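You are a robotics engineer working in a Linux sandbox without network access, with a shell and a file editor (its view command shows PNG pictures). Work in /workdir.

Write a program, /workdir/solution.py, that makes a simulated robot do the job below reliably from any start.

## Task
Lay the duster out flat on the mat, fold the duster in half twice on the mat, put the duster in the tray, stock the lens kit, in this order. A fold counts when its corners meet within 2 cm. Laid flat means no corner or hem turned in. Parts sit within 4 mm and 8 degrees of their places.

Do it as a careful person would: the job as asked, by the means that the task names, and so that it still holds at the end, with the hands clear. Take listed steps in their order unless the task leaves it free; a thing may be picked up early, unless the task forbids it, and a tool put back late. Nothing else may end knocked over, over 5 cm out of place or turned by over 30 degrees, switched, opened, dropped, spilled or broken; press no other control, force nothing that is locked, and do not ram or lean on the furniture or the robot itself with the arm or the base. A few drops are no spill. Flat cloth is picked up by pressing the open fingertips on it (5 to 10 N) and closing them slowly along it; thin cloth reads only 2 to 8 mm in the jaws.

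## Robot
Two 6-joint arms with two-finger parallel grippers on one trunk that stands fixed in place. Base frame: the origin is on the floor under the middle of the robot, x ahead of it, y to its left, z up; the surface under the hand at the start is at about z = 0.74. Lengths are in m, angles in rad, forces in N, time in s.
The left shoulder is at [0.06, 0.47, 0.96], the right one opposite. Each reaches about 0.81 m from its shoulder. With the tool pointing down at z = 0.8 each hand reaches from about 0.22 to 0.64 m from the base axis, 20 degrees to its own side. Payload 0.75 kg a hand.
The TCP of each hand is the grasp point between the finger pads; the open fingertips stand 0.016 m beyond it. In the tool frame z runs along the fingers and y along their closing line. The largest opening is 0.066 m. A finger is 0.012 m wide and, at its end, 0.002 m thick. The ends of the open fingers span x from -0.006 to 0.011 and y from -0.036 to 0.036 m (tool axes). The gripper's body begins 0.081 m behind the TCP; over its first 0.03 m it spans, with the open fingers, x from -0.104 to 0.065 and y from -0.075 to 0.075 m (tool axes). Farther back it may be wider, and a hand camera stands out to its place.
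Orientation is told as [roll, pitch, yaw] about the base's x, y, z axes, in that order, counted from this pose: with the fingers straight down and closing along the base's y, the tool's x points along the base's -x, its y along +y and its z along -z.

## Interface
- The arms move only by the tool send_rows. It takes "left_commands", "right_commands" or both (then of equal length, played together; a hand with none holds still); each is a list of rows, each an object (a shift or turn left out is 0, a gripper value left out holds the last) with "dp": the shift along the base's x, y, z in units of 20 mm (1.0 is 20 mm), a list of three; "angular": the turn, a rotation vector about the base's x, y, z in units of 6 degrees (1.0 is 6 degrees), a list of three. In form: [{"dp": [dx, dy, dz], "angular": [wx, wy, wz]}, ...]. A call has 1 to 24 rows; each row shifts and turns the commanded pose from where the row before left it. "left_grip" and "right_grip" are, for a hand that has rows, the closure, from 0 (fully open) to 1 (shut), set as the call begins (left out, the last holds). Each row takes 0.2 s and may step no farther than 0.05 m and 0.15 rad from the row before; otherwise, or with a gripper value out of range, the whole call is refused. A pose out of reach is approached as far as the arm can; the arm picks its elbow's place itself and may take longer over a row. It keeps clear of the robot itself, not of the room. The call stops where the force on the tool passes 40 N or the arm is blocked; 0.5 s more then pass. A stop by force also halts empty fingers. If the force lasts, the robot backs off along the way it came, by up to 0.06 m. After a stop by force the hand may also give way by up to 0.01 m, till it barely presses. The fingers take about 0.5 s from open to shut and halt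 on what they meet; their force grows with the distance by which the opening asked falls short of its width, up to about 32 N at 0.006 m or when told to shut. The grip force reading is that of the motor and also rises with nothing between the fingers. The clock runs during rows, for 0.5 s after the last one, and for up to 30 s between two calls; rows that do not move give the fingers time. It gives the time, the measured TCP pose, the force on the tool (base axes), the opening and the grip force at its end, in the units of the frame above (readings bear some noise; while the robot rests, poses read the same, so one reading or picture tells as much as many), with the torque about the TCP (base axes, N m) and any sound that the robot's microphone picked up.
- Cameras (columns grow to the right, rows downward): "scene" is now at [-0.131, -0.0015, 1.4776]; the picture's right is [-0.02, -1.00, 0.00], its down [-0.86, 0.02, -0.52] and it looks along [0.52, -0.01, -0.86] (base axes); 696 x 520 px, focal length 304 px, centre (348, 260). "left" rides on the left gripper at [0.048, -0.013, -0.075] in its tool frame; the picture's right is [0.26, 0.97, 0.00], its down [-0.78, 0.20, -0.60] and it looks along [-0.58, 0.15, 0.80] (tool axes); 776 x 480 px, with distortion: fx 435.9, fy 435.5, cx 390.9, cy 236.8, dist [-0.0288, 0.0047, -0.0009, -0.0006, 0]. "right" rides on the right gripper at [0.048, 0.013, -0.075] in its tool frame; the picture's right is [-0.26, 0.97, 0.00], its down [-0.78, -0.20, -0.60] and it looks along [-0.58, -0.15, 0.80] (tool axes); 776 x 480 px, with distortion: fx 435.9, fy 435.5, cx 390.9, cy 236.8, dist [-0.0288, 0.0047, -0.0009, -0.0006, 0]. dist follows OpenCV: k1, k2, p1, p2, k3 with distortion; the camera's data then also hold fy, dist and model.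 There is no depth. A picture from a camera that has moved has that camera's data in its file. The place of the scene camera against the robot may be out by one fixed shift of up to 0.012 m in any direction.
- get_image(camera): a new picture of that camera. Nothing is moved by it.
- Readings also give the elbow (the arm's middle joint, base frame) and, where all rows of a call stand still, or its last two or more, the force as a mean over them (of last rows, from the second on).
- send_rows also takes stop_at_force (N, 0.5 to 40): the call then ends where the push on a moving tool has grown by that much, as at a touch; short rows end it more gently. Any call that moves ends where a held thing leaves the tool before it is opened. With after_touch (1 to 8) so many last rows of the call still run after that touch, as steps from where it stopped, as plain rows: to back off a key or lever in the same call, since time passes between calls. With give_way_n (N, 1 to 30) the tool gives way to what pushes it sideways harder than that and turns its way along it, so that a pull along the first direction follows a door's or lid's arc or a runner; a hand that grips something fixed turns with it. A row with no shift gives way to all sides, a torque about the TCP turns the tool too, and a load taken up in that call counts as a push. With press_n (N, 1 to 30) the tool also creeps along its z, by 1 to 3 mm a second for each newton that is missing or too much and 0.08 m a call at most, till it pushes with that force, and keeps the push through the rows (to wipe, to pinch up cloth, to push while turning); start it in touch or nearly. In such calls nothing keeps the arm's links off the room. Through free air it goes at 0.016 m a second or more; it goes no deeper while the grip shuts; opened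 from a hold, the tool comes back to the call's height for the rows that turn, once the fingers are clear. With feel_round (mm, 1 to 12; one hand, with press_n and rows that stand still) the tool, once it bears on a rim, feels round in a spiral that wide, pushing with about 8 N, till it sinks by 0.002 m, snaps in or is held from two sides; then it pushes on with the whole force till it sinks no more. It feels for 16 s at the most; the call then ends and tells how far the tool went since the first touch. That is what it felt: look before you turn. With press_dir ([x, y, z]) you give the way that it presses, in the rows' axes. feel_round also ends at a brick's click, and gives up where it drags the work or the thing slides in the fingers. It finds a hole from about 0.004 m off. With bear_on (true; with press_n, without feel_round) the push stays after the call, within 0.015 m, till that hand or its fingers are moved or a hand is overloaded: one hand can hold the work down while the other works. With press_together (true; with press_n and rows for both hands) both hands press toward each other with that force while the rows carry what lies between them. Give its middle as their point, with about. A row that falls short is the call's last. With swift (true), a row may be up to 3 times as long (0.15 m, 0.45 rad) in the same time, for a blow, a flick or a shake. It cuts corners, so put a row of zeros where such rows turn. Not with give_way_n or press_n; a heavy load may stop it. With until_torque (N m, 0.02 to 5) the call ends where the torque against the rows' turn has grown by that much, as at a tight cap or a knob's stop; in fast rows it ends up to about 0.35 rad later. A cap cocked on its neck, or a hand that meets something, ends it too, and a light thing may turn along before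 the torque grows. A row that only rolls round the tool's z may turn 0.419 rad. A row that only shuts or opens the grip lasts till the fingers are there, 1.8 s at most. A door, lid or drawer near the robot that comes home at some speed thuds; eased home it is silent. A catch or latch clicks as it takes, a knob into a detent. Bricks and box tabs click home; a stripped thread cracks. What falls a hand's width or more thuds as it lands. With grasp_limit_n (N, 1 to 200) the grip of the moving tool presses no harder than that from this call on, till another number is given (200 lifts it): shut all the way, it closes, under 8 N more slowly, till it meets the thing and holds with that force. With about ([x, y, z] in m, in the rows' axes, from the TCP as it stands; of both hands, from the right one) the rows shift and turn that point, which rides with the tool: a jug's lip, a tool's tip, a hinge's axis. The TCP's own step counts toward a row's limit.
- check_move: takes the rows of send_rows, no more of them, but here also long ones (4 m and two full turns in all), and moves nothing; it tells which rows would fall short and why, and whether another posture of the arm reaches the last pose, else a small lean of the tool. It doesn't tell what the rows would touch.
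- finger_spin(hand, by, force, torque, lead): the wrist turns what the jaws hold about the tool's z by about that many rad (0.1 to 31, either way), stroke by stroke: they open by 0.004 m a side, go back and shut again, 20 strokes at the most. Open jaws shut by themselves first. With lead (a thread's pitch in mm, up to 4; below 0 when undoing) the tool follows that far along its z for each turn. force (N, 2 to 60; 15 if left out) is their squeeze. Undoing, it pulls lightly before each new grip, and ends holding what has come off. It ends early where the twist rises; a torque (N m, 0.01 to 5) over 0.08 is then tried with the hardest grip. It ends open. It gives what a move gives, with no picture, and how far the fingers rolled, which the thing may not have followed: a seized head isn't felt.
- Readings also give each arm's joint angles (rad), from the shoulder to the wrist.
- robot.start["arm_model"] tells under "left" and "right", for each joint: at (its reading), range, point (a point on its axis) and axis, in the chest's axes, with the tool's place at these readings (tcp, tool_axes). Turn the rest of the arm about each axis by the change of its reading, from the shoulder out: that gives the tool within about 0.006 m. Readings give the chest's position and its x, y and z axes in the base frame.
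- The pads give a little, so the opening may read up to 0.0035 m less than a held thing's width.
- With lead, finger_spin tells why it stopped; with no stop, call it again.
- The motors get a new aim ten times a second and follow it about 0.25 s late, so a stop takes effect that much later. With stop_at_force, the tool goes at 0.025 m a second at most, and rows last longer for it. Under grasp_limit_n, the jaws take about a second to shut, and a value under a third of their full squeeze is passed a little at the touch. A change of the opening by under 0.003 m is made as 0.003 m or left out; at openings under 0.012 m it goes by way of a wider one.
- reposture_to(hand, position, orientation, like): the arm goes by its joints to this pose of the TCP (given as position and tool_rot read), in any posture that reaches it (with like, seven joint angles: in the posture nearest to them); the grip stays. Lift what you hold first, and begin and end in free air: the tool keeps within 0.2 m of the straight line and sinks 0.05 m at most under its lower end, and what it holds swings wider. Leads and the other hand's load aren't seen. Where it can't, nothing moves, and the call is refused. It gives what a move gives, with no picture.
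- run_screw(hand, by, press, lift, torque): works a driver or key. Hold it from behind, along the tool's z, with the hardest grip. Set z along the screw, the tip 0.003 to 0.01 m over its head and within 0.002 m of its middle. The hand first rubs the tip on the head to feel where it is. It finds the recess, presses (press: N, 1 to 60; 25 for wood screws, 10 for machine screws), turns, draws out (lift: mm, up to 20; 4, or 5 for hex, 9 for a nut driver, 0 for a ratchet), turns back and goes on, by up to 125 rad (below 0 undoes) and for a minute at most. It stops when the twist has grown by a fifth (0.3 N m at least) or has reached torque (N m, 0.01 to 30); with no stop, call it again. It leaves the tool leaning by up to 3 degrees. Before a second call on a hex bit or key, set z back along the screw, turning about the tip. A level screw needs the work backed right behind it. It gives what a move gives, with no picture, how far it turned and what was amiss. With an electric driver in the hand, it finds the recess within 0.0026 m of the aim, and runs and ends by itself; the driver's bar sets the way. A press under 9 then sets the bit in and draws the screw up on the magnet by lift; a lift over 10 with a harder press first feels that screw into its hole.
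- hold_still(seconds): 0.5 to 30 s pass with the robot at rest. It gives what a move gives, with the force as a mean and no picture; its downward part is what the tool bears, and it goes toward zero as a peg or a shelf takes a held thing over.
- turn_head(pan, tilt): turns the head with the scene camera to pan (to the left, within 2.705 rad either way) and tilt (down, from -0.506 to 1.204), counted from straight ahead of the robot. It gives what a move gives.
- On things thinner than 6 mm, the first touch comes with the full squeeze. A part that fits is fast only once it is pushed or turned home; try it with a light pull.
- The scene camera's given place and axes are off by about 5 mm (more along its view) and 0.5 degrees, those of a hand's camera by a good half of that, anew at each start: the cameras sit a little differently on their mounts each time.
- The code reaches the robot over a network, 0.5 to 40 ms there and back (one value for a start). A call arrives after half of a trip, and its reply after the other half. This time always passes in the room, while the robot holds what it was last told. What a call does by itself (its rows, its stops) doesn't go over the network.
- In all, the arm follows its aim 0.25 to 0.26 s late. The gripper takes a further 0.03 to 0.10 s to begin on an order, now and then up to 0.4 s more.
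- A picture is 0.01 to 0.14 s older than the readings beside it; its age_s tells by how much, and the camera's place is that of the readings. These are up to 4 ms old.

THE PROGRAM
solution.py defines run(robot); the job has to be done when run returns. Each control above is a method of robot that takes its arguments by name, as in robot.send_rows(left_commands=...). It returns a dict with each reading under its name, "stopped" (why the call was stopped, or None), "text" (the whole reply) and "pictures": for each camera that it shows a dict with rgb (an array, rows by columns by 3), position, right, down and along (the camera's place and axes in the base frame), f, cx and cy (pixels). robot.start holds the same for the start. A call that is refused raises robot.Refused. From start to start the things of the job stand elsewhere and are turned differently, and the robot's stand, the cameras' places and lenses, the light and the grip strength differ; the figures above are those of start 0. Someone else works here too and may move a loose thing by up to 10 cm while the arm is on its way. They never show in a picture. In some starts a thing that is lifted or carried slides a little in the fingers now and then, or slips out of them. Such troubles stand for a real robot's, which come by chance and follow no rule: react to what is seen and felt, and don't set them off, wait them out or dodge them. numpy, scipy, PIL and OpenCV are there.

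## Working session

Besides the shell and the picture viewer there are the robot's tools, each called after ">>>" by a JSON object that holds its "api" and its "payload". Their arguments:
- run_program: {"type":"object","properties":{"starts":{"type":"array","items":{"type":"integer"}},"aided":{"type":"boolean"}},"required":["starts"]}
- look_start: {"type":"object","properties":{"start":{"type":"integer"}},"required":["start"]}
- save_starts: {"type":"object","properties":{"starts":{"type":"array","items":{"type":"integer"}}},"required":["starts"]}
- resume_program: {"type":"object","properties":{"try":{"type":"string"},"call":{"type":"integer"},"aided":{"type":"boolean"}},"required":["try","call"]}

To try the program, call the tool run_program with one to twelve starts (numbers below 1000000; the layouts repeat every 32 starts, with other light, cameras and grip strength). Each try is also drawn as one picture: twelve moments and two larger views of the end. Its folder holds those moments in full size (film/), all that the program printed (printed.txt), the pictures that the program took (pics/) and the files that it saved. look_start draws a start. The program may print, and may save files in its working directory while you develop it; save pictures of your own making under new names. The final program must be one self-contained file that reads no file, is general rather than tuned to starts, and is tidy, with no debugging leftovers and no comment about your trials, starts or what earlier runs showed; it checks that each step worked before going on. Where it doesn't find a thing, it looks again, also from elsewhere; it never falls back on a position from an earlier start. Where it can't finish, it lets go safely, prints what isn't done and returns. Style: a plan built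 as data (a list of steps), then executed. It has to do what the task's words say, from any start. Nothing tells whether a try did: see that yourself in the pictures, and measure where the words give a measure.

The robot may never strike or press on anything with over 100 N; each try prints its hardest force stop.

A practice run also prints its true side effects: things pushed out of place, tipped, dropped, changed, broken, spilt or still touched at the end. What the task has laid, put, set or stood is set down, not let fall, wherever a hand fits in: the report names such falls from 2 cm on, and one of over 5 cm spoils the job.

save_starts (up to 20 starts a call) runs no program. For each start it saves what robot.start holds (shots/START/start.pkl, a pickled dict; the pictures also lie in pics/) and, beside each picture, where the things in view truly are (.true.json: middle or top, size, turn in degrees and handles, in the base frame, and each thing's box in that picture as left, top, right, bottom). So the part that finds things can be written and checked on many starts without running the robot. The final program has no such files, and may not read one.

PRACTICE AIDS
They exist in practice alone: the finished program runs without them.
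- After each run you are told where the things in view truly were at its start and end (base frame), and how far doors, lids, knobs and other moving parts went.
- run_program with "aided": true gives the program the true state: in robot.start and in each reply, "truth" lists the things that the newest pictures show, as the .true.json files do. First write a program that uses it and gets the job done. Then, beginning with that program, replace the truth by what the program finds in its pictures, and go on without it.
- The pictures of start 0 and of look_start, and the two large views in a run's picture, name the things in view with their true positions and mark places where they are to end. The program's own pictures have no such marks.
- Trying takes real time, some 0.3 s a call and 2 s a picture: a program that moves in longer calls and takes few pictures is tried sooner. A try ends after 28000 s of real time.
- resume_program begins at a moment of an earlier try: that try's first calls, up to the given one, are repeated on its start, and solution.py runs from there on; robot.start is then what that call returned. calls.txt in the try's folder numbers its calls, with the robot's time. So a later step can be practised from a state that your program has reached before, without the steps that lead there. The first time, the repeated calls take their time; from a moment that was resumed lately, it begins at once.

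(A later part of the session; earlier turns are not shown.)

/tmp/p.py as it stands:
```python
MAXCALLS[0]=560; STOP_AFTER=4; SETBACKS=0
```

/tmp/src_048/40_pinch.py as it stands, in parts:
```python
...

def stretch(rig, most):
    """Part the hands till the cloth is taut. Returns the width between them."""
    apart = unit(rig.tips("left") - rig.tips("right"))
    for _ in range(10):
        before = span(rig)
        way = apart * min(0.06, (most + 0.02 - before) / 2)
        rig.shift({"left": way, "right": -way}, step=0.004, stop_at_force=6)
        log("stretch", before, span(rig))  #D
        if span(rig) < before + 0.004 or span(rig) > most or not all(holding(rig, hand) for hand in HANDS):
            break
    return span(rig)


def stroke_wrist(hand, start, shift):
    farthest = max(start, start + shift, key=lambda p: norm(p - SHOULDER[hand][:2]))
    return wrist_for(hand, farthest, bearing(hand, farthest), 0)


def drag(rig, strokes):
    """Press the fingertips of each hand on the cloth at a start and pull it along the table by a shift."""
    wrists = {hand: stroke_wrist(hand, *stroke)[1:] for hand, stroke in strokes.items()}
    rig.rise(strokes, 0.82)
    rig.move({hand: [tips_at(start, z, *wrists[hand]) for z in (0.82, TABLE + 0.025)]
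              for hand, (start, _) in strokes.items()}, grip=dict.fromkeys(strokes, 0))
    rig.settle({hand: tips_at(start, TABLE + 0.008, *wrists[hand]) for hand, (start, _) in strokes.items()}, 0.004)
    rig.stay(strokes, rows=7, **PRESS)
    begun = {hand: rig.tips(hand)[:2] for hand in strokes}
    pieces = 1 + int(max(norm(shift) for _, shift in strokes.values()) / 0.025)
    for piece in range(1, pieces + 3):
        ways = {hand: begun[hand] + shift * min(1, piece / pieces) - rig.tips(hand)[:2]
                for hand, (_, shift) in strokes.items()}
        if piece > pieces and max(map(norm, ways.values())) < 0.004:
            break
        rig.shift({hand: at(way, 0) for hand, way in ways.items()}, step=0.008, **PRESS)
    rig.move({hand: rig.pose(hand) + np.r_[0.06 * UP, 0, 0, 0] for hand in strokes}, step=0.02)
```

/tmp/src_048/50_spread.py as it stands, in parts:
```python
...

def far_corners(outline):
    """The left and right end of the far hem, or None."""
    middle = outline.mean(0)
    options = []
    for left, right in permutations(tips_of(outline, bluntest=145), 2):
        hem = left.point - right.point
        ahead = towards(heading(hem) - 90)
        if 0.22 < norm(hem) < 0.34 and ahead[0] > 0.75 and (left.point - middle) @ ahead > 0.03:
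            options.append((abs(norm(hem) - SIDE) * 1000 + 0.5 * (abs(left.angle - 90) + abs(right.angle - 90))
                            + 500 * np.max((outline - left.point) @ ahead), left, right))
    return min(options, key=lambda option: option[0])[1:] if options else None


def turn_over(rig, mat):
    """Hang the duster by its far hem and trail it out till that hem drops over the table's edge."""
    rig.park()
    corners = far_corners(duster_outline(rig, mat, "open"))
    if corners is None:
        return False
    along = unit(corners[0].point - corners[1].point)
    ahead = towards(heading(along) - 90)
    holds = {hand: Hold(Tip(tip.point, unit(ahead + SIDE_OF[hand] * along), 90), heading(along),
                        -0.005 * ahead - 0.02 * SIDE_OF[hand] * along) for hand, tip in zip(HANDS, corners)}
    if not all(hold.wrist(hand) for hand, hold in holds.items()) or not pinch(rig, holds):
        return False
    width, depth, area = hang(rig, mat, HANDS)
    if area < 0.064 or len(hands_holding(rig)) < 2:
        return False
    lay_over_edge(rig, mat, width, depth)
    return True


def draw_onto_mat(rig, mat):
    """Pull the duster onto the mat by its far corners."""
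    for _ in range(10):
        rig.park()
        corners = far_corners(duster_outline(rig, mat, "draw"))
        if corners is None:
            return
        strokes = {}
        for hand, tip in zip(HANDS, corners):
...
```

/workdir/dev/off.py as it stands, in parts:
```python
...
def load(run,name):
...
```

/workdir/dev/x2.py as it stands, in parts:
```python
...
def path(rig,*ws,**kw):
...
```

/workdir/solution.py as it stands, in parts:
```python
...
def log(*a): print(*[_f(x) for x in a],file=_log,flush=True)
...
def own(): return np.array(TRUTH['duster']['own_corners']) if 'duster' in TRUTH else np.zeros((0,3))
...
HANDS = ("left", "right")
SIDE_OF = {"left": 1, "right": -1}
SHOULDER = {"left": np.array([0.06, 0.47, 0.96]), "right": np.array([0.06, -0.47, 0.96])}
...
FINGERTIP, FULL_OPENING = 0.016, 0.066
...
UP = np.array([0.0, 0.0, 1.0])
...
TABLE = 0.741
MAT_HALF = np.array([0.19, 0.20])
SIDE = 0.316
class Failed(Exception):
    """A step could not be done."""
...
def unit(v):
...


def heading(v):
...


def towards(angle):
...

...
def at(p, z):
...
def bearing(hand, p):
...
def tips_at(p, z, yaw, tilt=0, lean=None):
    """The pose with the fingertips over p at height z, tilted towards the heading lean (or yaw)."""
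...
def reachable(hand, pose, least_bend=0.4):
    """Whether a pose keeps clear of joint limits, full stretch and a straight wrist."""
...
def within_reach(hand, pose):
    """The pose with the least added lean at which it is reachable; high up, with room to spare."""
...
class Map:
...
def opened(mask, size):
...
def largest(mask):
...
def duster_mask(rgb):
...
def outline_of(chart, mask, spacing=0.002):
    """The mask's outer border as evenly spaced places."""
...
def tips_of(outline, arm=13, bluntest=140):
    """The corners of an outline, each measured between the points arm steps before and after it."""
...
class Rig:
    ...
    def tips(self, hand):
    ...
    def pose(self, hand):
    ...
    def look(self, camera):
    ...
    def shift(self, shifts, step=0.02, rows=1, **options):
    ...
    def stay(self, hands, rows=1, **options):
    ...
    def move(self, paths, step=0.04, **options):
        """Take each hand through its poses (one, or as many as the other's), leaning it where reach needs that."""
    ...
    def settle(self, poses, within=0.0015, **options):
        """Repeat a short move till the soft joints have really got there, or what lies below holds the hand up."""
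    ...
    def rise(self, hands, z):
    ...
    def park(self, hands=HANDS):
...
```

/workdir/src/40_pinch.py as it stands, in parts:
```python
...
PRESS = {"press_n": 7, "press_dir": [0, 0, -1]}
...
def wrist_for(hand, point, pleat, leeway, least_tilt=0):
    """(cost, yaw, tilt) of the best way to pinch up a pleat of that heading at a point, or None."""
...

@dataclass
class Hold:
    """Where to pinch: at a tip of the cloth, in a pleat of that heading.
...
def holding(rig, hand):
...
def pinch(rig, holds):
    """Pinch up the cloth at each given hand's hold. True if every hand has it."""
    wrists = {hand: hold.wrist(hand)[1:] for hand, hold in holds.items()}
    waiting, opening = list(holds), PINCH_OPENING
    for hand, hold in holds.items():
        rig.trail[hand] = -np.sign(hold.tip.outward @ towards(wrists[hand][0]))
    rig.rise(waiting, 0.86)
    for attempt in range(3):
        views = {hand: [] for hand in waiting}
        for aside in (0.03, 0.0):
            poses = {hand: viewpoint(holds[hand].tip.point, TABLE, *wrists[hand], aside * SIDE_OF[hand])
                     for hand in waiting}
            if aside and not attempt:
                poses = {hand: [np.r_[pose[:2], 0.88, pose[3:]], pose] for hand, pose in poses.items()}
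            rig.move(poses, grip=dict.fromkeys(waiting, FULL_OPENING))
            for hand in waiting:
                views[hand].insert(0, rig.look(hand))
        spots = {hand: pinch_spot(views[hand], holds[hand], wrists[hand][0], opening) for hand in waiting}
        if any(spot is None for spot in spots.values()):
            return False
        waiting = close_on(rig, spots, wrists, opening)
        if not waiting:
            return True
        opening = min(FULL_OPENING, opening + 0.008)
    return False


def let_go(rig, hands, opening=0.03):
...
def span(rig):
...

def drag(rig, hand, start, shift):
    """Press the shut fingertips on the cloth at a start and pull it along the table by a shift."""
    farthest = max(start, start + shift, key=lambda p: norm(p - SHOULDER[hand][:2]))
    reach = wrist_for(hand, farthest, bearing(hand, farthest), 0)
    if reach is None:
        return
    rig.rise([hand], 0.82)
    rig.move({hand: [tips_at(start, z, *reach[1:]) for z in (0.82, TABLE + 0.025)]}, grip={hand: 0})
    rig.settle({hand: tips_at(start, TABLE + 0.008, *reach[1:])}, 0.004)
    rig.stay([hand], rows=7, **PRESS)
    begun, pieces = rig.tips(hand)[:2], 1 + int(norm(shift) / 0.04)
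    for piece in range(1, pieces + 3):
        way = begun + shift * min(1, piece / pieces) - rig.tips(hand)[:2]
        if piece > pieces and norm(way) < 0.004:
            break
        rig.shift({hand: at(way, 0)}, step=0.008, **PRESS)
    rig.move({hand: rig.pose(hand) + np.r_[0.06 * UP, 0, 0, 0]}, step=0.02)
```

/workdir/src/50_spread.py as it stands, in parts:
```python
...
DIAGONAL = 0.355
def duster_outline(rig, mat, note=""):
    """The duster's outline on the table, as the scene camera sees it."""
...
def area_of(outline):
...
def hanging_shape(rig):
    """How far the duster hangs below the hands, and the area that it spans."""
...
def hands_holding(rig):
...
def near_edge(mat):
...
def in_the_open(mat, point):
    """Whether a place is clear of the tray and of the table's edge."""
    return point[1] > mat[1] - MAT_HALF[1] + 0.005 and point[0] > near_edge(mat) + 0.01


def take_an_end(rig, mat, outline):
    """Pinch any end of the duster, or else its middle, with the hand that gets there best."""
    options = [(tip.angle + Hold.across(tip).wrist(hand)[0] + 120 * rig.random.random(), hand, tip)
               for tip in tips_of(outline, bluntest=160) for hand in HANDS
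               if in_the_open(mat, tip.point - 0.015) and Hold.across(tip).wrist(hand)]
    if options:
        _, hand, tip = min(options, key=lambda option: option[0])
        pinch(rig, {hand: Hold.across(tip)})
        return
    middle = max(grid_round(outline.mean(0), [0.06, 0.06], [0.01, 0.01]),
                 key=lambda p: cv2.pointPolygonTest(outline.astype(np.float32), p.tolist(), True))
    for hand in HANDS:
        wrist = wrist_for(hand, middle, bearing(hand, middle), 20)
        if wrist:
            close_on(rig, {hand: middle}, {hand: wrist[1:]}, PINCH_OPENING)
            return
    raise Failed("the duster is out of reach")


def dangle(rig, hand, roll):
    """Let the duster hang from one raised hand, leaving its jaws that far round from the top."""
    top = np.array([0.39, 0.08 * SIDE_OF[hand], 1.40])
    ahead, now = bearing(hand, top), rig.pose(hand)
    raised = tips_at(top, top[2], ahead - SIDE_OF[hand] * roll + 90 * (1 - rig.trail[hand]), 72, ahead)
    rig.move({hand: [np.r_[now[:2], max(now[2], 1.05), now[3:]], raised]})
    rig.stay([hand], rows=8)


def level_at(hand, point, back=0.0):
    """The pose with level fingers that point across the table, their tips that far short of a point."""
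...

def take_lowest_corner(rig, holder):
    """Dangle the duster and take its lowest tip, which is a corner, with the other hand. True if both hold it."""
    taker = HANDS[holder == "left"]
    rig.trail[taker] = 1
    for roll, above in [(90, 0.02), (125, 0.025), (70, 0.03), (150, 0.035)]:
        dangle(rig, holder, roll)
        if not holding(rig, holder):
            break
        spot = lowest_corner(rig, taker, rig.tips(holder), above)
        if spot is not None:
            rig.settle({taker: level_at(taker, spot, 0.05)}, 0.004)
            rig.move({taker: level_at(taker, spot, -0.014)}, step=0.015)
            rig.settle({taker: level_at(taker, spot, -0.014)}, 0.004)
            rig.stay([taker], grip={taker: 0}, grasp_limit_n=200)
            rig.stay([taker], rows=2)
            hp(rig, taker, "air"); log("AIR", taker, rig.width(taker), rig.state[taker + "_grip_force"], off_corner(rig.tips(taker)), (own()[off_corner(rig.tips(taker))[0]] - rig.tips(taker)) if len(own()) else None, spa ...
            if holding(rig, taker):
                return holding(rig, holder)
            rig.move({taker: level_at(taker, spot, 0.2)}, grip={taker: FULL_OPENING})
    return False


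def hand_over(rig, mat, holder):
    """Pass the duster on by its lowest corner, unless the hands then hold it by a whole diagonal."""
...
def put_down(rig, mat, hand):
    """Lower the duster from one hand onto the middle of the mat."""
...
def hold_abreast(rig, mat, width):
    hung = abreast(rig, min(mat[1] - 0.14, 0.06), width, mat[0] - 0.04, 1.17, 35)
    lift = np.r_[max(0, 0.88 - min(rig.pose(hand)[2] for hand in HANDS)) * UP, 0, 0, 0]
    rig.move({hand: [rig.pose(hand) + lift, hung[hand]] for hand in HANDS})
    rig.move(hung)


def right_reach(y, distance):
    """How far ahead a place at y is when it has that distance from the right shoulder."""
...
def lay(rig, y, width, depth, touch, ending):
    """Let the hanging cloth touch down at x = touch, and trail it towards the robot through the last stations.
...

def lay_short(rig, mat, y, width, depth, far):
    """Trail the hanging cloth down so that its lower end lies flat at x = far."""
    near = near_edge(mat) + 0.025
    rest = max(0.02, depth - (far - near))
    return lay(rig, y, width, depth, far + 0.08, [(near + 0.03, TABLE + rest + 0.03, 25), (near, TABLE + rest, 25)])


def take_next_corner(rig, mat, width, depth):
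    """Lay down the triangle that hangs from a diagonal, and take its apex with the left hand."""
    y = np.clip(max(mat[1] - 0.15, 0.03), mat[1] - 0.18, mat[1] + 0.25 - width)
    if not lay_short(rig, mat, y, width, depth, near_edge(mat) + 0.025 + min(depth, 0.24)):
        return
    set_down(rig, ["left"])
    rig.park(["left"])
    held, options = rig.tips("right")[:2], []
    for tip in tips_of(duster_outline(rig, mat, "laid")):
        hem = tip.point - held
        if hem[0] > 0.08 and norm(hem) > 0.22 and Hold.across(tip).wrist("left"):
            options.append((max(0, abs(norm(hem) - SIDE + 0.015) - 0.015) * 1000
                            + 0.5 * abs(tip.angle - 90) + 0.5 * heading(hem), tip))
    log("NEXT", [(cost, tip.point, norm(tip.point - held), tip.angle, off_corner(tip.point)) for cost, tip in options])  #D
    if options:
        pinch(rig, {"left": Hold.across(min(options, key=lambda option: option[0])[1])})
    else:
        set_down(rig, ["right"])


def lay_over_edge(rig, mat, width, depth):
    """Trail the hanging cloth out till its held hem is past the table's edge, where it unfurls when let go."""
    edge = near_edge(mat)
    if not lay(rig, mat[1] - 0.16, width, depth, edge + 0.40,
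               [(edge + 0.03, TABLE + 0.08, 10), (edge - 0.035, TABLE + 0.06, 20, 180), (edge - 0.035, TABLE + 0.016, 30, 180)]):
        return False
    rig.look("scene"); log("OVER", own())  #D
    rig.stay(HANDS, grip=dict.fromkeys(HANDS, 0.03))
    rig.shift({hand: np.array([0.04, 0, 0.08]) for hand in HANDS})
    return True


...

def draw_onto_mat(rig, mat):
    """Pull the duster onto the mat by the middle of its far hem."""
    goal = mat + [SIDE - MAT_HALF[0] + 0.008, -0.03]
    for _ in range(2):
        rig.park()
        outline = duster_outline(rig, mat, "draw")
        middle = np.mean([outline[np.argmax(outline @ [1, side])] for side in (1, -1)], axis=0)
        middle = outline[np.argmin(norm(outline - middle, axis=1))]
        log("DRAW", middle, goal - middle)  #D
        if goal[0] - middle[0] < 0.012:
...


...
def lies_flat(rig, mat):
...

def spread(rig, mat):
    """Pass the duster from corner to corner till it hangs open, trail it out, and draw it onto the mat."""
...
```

View /workdir/pics/a.png

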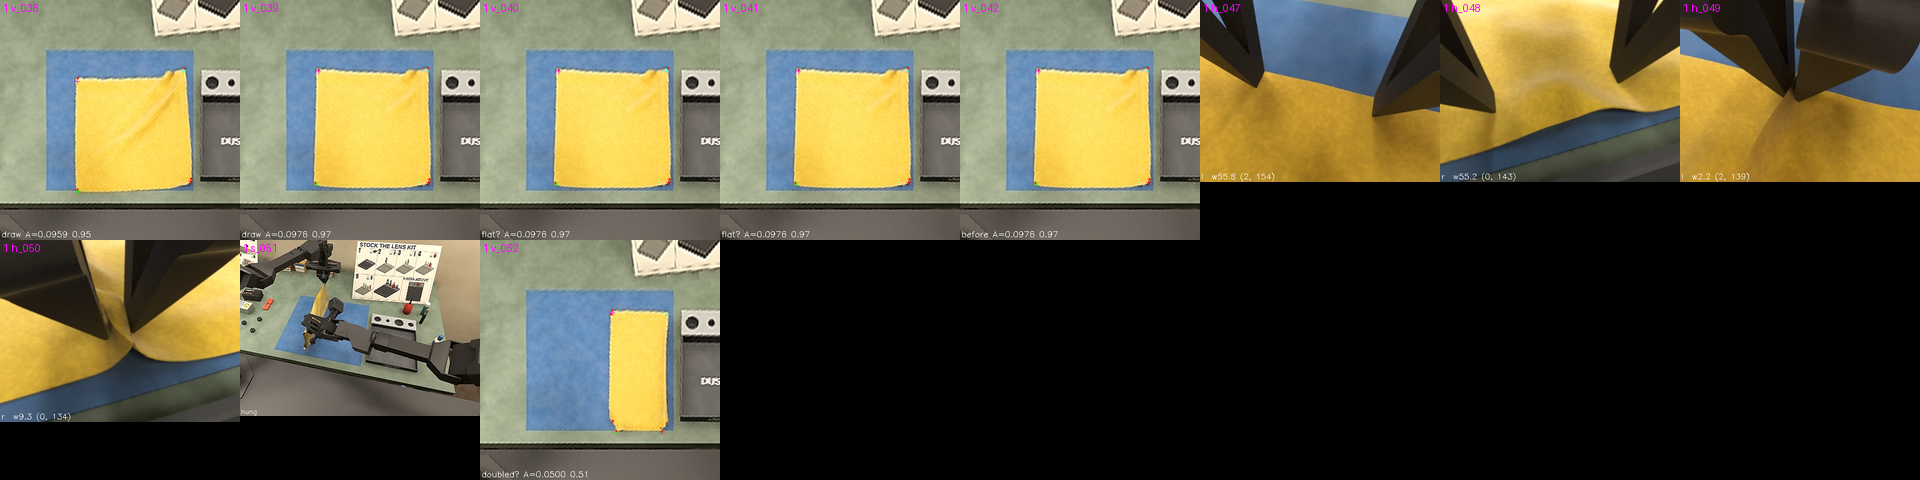

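```bash
cd /workdir && rm -rf /tmp/src_bak_c && cp -r src /tmp/src_bak_c && python3 - <<'E'
import re
p='src/40_pinch.py'; s=open(p).read()
s=s[:s.index('def drag(')]+'''def stretch(rig, most):
    """Part the hands till the cloth is taut, or to the given width."""
    apart = unit(rig.tips("left") - rig.tips("right"))
    for _ in range(4):
        before = span(rig)
        if before > most - 0.004 or not all(holding(rig, hand) for hand in HANDS):
            break
        way = apart * (most + 0.006 - before) / 2
        rig.shift({"left": way, "right": -way}, step=0.004, stop_at_force=5)
        log("stretch", before, span(rig))  #D
        if span(rig) < before + 0.004:
            break


def stroke_wrist(hand, start, end):
    farthest = max(start, end, key=lambda p: norm(p - SHOULDER[hand][:2]))
    return wrist_for(hand, farthest, bearing(hand, farthest), 0)


def drag(rig, strokes):
    """Press the shut fingertips of each hand on the cloth at a start and pull it along the table to an end."""
    wrists = {hand: stroke_wrist(hand, *stroke)[1:] for hand, stroke in strokes.items()}
    rig.rise(strokes, 0.82)
    rig.move({hand: [tips_at(start, z, *wrists[hand]) for z in (0.82, TABLE + 0.025)]
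              for hand, (start, _) in strokes.items()}, grip=dict.fromkeys(strokes, 0))
    rig.settle({hand: tips_at(start, TABLE + 0.008, *wrists[hand]) for hand, (start, _) in strokes.items()}, 0.003)
    rig.stay(strokes, rows=7, **PRESS)
    begun = {hand: rig.tips(hand)[:2] for hand in strokes}
    pieces = 1 + int(max(norm(end - start) for start, end in strokes.values()) / 0.025)
    for piece in range(1, pieces + 3):
        ways = {hand: begun[hand] + (end - start) * min(1, piece / pieces) - rig.tips(hand)[:2]
                for hand, (start, end) in strokes.items()}
        if piece > pieces and max(map(norm, ways.values())) < 0.004:
            break
        rig.shift({hand: at(way, 0) for hand, way in ways.items()}, step=0.008, **PRESS)
    rig.move({hand: rig.pose(hand) + np.r_[0.06 * UP, 0, 0, 0] for hand in strokes}, step=0.02)
'''
open(p,'w').write(s)

p='src/50_spread.py'; s=open(p).read()
def rep(a,b):
    global s
    assert a in s, a
    s=s.replace(a,b)
rep('''def dangle(rig, hand, roll):''','''def dangle(rig, mat, hand, roll):''')
rep('''top = np.array([0.39, 0.08 * SIDE_OF[hand], 1.40])''','''top = np.array([0.39, 0.08 if hand == "left" else np.clip(mat[1] - 0.2, -0.08, -0.01), 1.40])''')
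rep('def take_lowest_corner(rig, holder):','def take_lowest_corner(rig, mat, holder):')
rep('dangle(rig, holder, roll)','dangle(rig, mat, holder, roll)')
rep('take_lowest_corner(rig, holder)','take_lowest_corner(rig, mat, holder)')
rep('''            if holding(rig, taker):
                return holding(rig, holder)
''','''            if holding(rig, taker) and (rig.width(taker) > 0.001 or not holding(rig, holder)):
                return holding(rig, holder)
            rig.stay([taker], grip={taker: FULL_OPENING})
''')
rep('''            rig.move({taker: level_at(taker, spot, 0.2)}, grip={taker: FULL_OPENING})''','''            rig.move({taker: level_at(taker, spot, 0.2)})''')
a=s.index('def lay_short'); b=s.index('def take_next_corner')
s=s[:a]+s[b:]
rep('''    if not lay_short(rig, mat, y, width, depth, near_edge(mat) + 0.025 + min(depth, 0.24)):
        return
''','''    near, rest = near_edge(mat) + 0.025, max(0.02, depth - 0.24)
    if not lay(rig, y, width, depth, near + min(depth, 0.24) + 0.08,
               [(near + 0.03, TABLE + rest + 0.03, 25), (near, TABLE + rest, 25)]):
        return
''')
rep('''def lay_over_edge(''','''def right_hem(mat):
    """The y at which the spread duster's right hem is clear of the tray and yet in reach."""
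    return np.clip(-0.03, mat[1] - 0.188, mat[1] - 0.165)


def lay_over_edge(''')
rep('''    if not lay(rig, mat[1] - 0.16, width, depth, edge + 0.40,''','''    if not lay(rig, right_hem(mat) + 0.037, width, depth, edge + 0.40,''')
rep('''        return False
    rig.look("scene"); log("OVER", own())  #D''','''        return
    rig.look("scene"); log("OVER", own())  #D''')
rep('''for hand in HANDS})
    return True


def hem_holds''','''for hand in HANDS})


def hem_holds''')
rep('''    return point[1] > mat[1] - MAT_HALF[1] + 0.005 and''','''    return point[1] > mat[1] - MAT_HALF[1] - 0.012 and''')
rep('in_the_open(mat, tip.point - 0.015)','in_the_open(mat, tip.point - [0.015, 0.03])')
a=s.index('def draw_onto_mat'); b=s.index('@dataclass\nclass Sheet')
s=s[:a]+'''def far_corners(outline):
    """The left and the right end of a far hem that lies at its full length; or None."""
    options = []
    for left, right in permutations(tips_of(outline, bluntest=125), 2):
        hem = left.point - right.point
        ahead = towards(heading(hem) - 90)
        if abs(norm(hem) - SIDE) < 0.028 and ahead[0] > 0.7 and np.max((outline - left.point) @ ahead) < 0.02:
            options.append((abs(norm(hem) - SIDE), [left.point, right.point]))
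    return np.array(min(options, key=lambda option: option[0])[1]) if options else None


def lies_square(mat, outline):
    """Whether the cloth has its full width all the way from its far hem to the table's edge."""
    corners = far_corners(outline)
    if corners is None:
        return False
    along = unit(corners[0] - corners[1])
    on_table = outline[outline[:, 0] > near_edge(mat) + 0.015]
    across, behind = ((on_table - corners[1]) @ np.c_[along, towards(heading(along) + 90)]).T
    lengths = np.array([behind[np.abs(across - side) < 0.015].max() for side in (0, norm(corners[0] - corners[1]))])
    ends = corners[::-1] + lengths[:, None] * towards(heading(along) + 90)
    fill = area_of(on_table) / (lengths.mean() * SIDE)
    log("SQUARE", norm(corners[0] - corners[1]), lengths, ends, fill)  #D
    return fill > 0.93 and all(end[0] < near_edge(mat) + 0.03 or length > SIDE - 0.012 for end, length in zip(ends, lengths))


def draw_onto_mat(rig, mat):
    """Pull the duster onto the mat by its sides, as near to the far corners as the hands reach."""
    far = mat[0] - MAT_HALF[0] + 0.008 + SIDE
    goals = np.array([[far, right_hem(mat) + SIDE], [far, right_hem(mat)]])
    for _ in range(3):
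        rig.park()
        corners = far_corners(duster_outline(rig, mat, "draw"))
        log("DRAW", corners is not None and goals - corners)  #D
        if corners is None or np.max(goals[:, 0] - corners[:, 0]) < 0.02:
            return
        along, strokes = unit(corners[0] - corners[1]), {}
        for hand, corner, goal in zip(HANDS, corners, goals):
            for behind in np.arange(0.2, 0.019, -0.01):
                stroke = (corner + behind * towards(heading(along) + 90) - 0.018 * SIDE_OF[hand] * along,
                          goal - [behind, 0.018 * SIDE_OF[hand]])
                if in_the_open(mat, stroke[0]) and stroke_wrist(hand, *stroke):
                    strokes[hand] = stroke
        log("STROKES", strokes)  #D
        if len(strokes) < 2:
            return
        drag(rig, strokes)


'''+s[b:]
a=s.index('def spread(')
s=s[:a]+'''def work_in_the_air(rig, mat):
    """Open out the duster between both hands, and go on as its shape allows."""
    diagonal = span(rig) > DIAGONAL
    width = span(rig) + 0.008
    hold_abreast(rig, mat, width)
    if not diagonal:
        stretch(rig, 0.275)
        width = max(width, span(rig) + 0.008)
    depth, area = hanging_shape(rig)
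    if len(hands_holding(rig)) < 2:
        return
    if diagonal:
        take_next_corner(rig, mat, width, depth)
    elif area > 0.066 and depth > 0.25:
        lay_over_edge(rig, mat, width, depth)
    else:
        let_go(rig, [HANDS[rig.random.integers(2)]], FULL_OPENING)


def duster_found(rig, mat):
    """The outline of the duster on the table; if it is not there, it may cling to a shut hand."""
    for hand in HANDS:
        try:
            return duster_outline(rig, mat, "free")
        except Failed:
            put_down(rig, mat, hand)
            rig.park()
    return duster_outline(rig, mat)


def spread(rig, mat):
    """Pass the duster from corner to corner till it hangs open, trail it out, and draw it onto the mat."""
    retakes, drawn = 0, False
    for _ in range(70):
        hands = hands_holding(rig)
        log("ROUND", rig.state["time"], _calls[0], hands, retakes)  #D
        idle = [hand for hand in HANDS if hand not in hands]
        if hands and idle and rig.width(idle[0]) < 0.01:
            rig.stay(idle, grip={idle[0]: FULL_OPENING})
        rig.park(idle)
        if len(hands) == 2:
            work_in_the_air(rig, mat)
            drawn = False
        elif hands:
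            hand_over(rig, mat, hands[0])
            retakes = 0
        else:
            outline = duster_found(rig, mat)
            if not drawn and lies_square(mat, outline):
                draw_onto_mat(rig, mat)
                drawn = True
                if lies_flat(rig, mat):
                    return
            elif area_of(outline) > 0.03 and retakes < 3 and (holds := hem_holds(mat, outline)):
                pinch(rig, holds)
                retakes += 1
            else:
                take_an_end(rig, mat, outline)
    raise Failed("the duster would not lie flat")
'''
open(p,'w').write(s)
E
cat build.sh; cat dev/cal.py; cat > /tmp/t.py <<'E'
import sys,glob,re,cv2,pickle,json,os
os.chdir('/tmp'); sys.path.insert(0,'/workdir')
from solution import *
import solution
for mat in [(0.463,0.089),(0.463,0.189),(0.513,0.089),(0.463,0.139),(0.513,0.239),(0.463,0.289)]:
    mat=np.array(mat); far = mat[0] - MAT_HALF[0] + 0.008 + SIDE
    goals = np.array([[far, right_hem(mat) + SIDE], [far, right_hem(mat)]]); out=[]
    for hand,goal in zip(HANDS,goals):
        for behind in np.arange(0.02,0.21,0.01):
            w=stroke_wrist(hand,goal-[behind+0.14,0.018*SIDE_OF[hand]],goal-[behind,0.018*SIDE_OF[hand]])
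            if w: out.append((hand,round(behind,2),np.round(w))); break
    y=np.clip(mat[1] - 0.2, -0.08, -0.01); top=np.array([0.39,y,1.4]); ah=bearing('right',top)
    print(mat,out,[(np.round(within_reach('right',tips_at(top,1.4,ah+r+t,72,ah))-tips_at(top,1.4,ah+r+t,72,ah))[4],reachable('right',tips_at(top,1.4,ah+r+t,72,ah))) for r in (70,90,150) for t in (0,180)])
E
echo "MAXCALLS[0]=520; STOP_AFTER=4; SETBACKS=5" > /tmp/p.py; ./build.sh /tmp/p.py; python3 /tmp/t.py
```

```text
#!/bin/bash
# usage: build.sh [extra files] : development build
cd /workdir; cat src/05_dev.py src/[1-9]*.py "$@" > solution.py; echo; echo 'run = dev(run)' >> solution.py; python3 -m py_compile solution.py && echo built
import sys,pickle
mat,E=pickle.load(open(f'/workdir/runs/{sys.argv[1].replace("_","_start")}/cal.pkl','rb'))
print(f"""def resumed(robot):
    rig=Rig(robot); mat=np.array({mat.tolist()}); rig.errors={{k:np.array(v) for k,v in {({k:v.tolist() for k,v in E.items()})}.items()}}
    pickle.dump((mat,rig.errors),open('cal.pkl','wb')); return rig,mat
""")

built
[0.463 0.089] [('left', np.float64(0.02), array([  0., -26.,   0.])), ('right', np.float64(0.02), array([ 8., 39., 27.]))] [(np.float64(6.0), False), (np.float64(6.0), True), (np.float64(5.0), True), (np.float64(5.0), True), (np.float64(6.0), False), (np.float64(7.0), False)]
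[0.463 0.189] [('left', np.float64(0.02), array([  0., -18.,   0.])), ('right', np.float64(0.05), array([12., 45., 39.]))] [(np.float64(11.0), False), (np.float64(10.0), False), (np.float64(10.0), False), (np.float64(11.0), False), (np.float64(12.0), False), (np.float64(12.0), False)]
[0.513 0.089] [('left', np.float64(0.02), array([  4., -24.,  15.])), ('right', np.float64(0.03), array([12., 36., 39.]))] [(np.float64(6.0), False), (np.float64(6.0), True), (np.float64(5.0), True), (np.float64(5.0), True), (np.float64(6.0), False), (np.float64(7.0), False)]
[0.463 0.139] [('left', np.float64(0.02), array([  0., -21.,   0.])), ('right', np.float64(0.02), array([12., 42., 39.]))] [(np.float64(7.0), False), (np.float64(7.0), False), (np.float64(7.0), False), (np.float64(8.0), False), (np.float64(8.0), False), (np.float64(8.0), False)]
[0.513 0.239] [('left', np.float64(0.02), array([  1., -12.,   3.])), ('right', np.float64(0.15), array([12., 51., 39.]))] [(np.float64(11.0), False), (np.float64(10.0), False), (np.float64(10.0), False), (np.float64(11.0), False), (np.float64(12.0), False), (np.float64(12.0), False)]
[0.463 0.289] [('left', np.float64(0.02), array([ 0., -8.,  0.])), ('right', np.float64(0.17), array([12., 58., 39.]))] [(np.float64(11.0), False), (np.float64(10.0), False), (np.float64(10.0), False), (np.float64(11.0), False), (np.float64(12.0), False), (np.float64(12.0), False)]
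```

```bash
cd /workdir && sed -i 's/np.clip(mat\[1\] - 0.2, -0.08, -0.01)/np.clip(mat[1] - 0.2, -0.08, -0.04)/; s/< 0.015\].max() for side in/< 0.015].max(initial=0.01) for side in/' src/50_spread.py && ./build.sh /tmp/p.py && cat > dev/sq.py <<'E'
import sys,glob,re,cv2,pickle,os
os.chdir('/tmp'); sys.path.insert(0,'/workdir')
from solution import *
import solution
for d in sorted(glob.glob(f'/workdir/runs/{sys.argv[1]}_start*')):
    mat=pickle.load(open(d+'/cal.pkl','rb'))[0]; L=open(d+'/log.txt').read().split('\n'); out=[]
    for i,l in enumerate(L):
        if l.startswith('OVER'):
            m=next(re.search(r'pic (v_\d+) (\w+) A=\S+ (\S+)',x) for x in L[i:] if 'pic v_' in x)
            im=cv2.imread(f'{d}/{m[1]}.png')[...,::-1].copy(); ch=Map(im,mat+0.33-0.00075,0.0015)
            o=outline_of(ch,largest(cv2.morphologyEx(opened(duster_mask(im),3).astype(np.uint8),cv2.MORPH_CLOSE,np.ones((5,5)))))
            got=[]; solution.log=lambda *a: got.append(a)
            out.append((m[1],m[3],bool(lies_square(mat,o)),[round(float(got[0][k]),3) for k in (1,4)] if got else None))
    print(d[-7:],out)
E
python3 dev/sq.py 070
```

```text
built
_start0 [('v_049', '0.76', True, [0.311, 1.036]), ('v_072', '0.73', True, [0.297, 1.013])]
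_start1 [('v_039', '0.63', True, [0.299, 1.012]), ('v_081', '0.71', True, [0.305, 1.021])]
start12 [('v_017', '0.74', True, [0.303, 1.009])]
start13 [('v_045', '0.74', True, [0.31, 1.051]), ('v_061', '0.65', False, None)]
start14 []
_start2 []
_start3 [('v_021', '0.73', True, [0.305, 1.041])]
start30 [('v_101', '0.69', True, [0.296, 0.994])]
_start4 []
_start5 [('v_040', '0.69', True, [0.304, 1.029]), ('v_099', '0.69', True, [0.299, 1.029])]
_start6 [('v_039', '0.72', True, [0.318, 1.081]), ('v_059', '0.57', False, None), ('v_078', '0.68', False, None)]
_start8 [('v_035', '0.62', True, [0.293, 0.984]), ('v_050', '0.68', True, [0.309, 1.046])]
```

```bash
cd /workdir && sed -i 's/return fill > 0.93/return fill > 0.95/' src/50_spread.py && ./build.sh /tmp/p.py
```

```text
built
```

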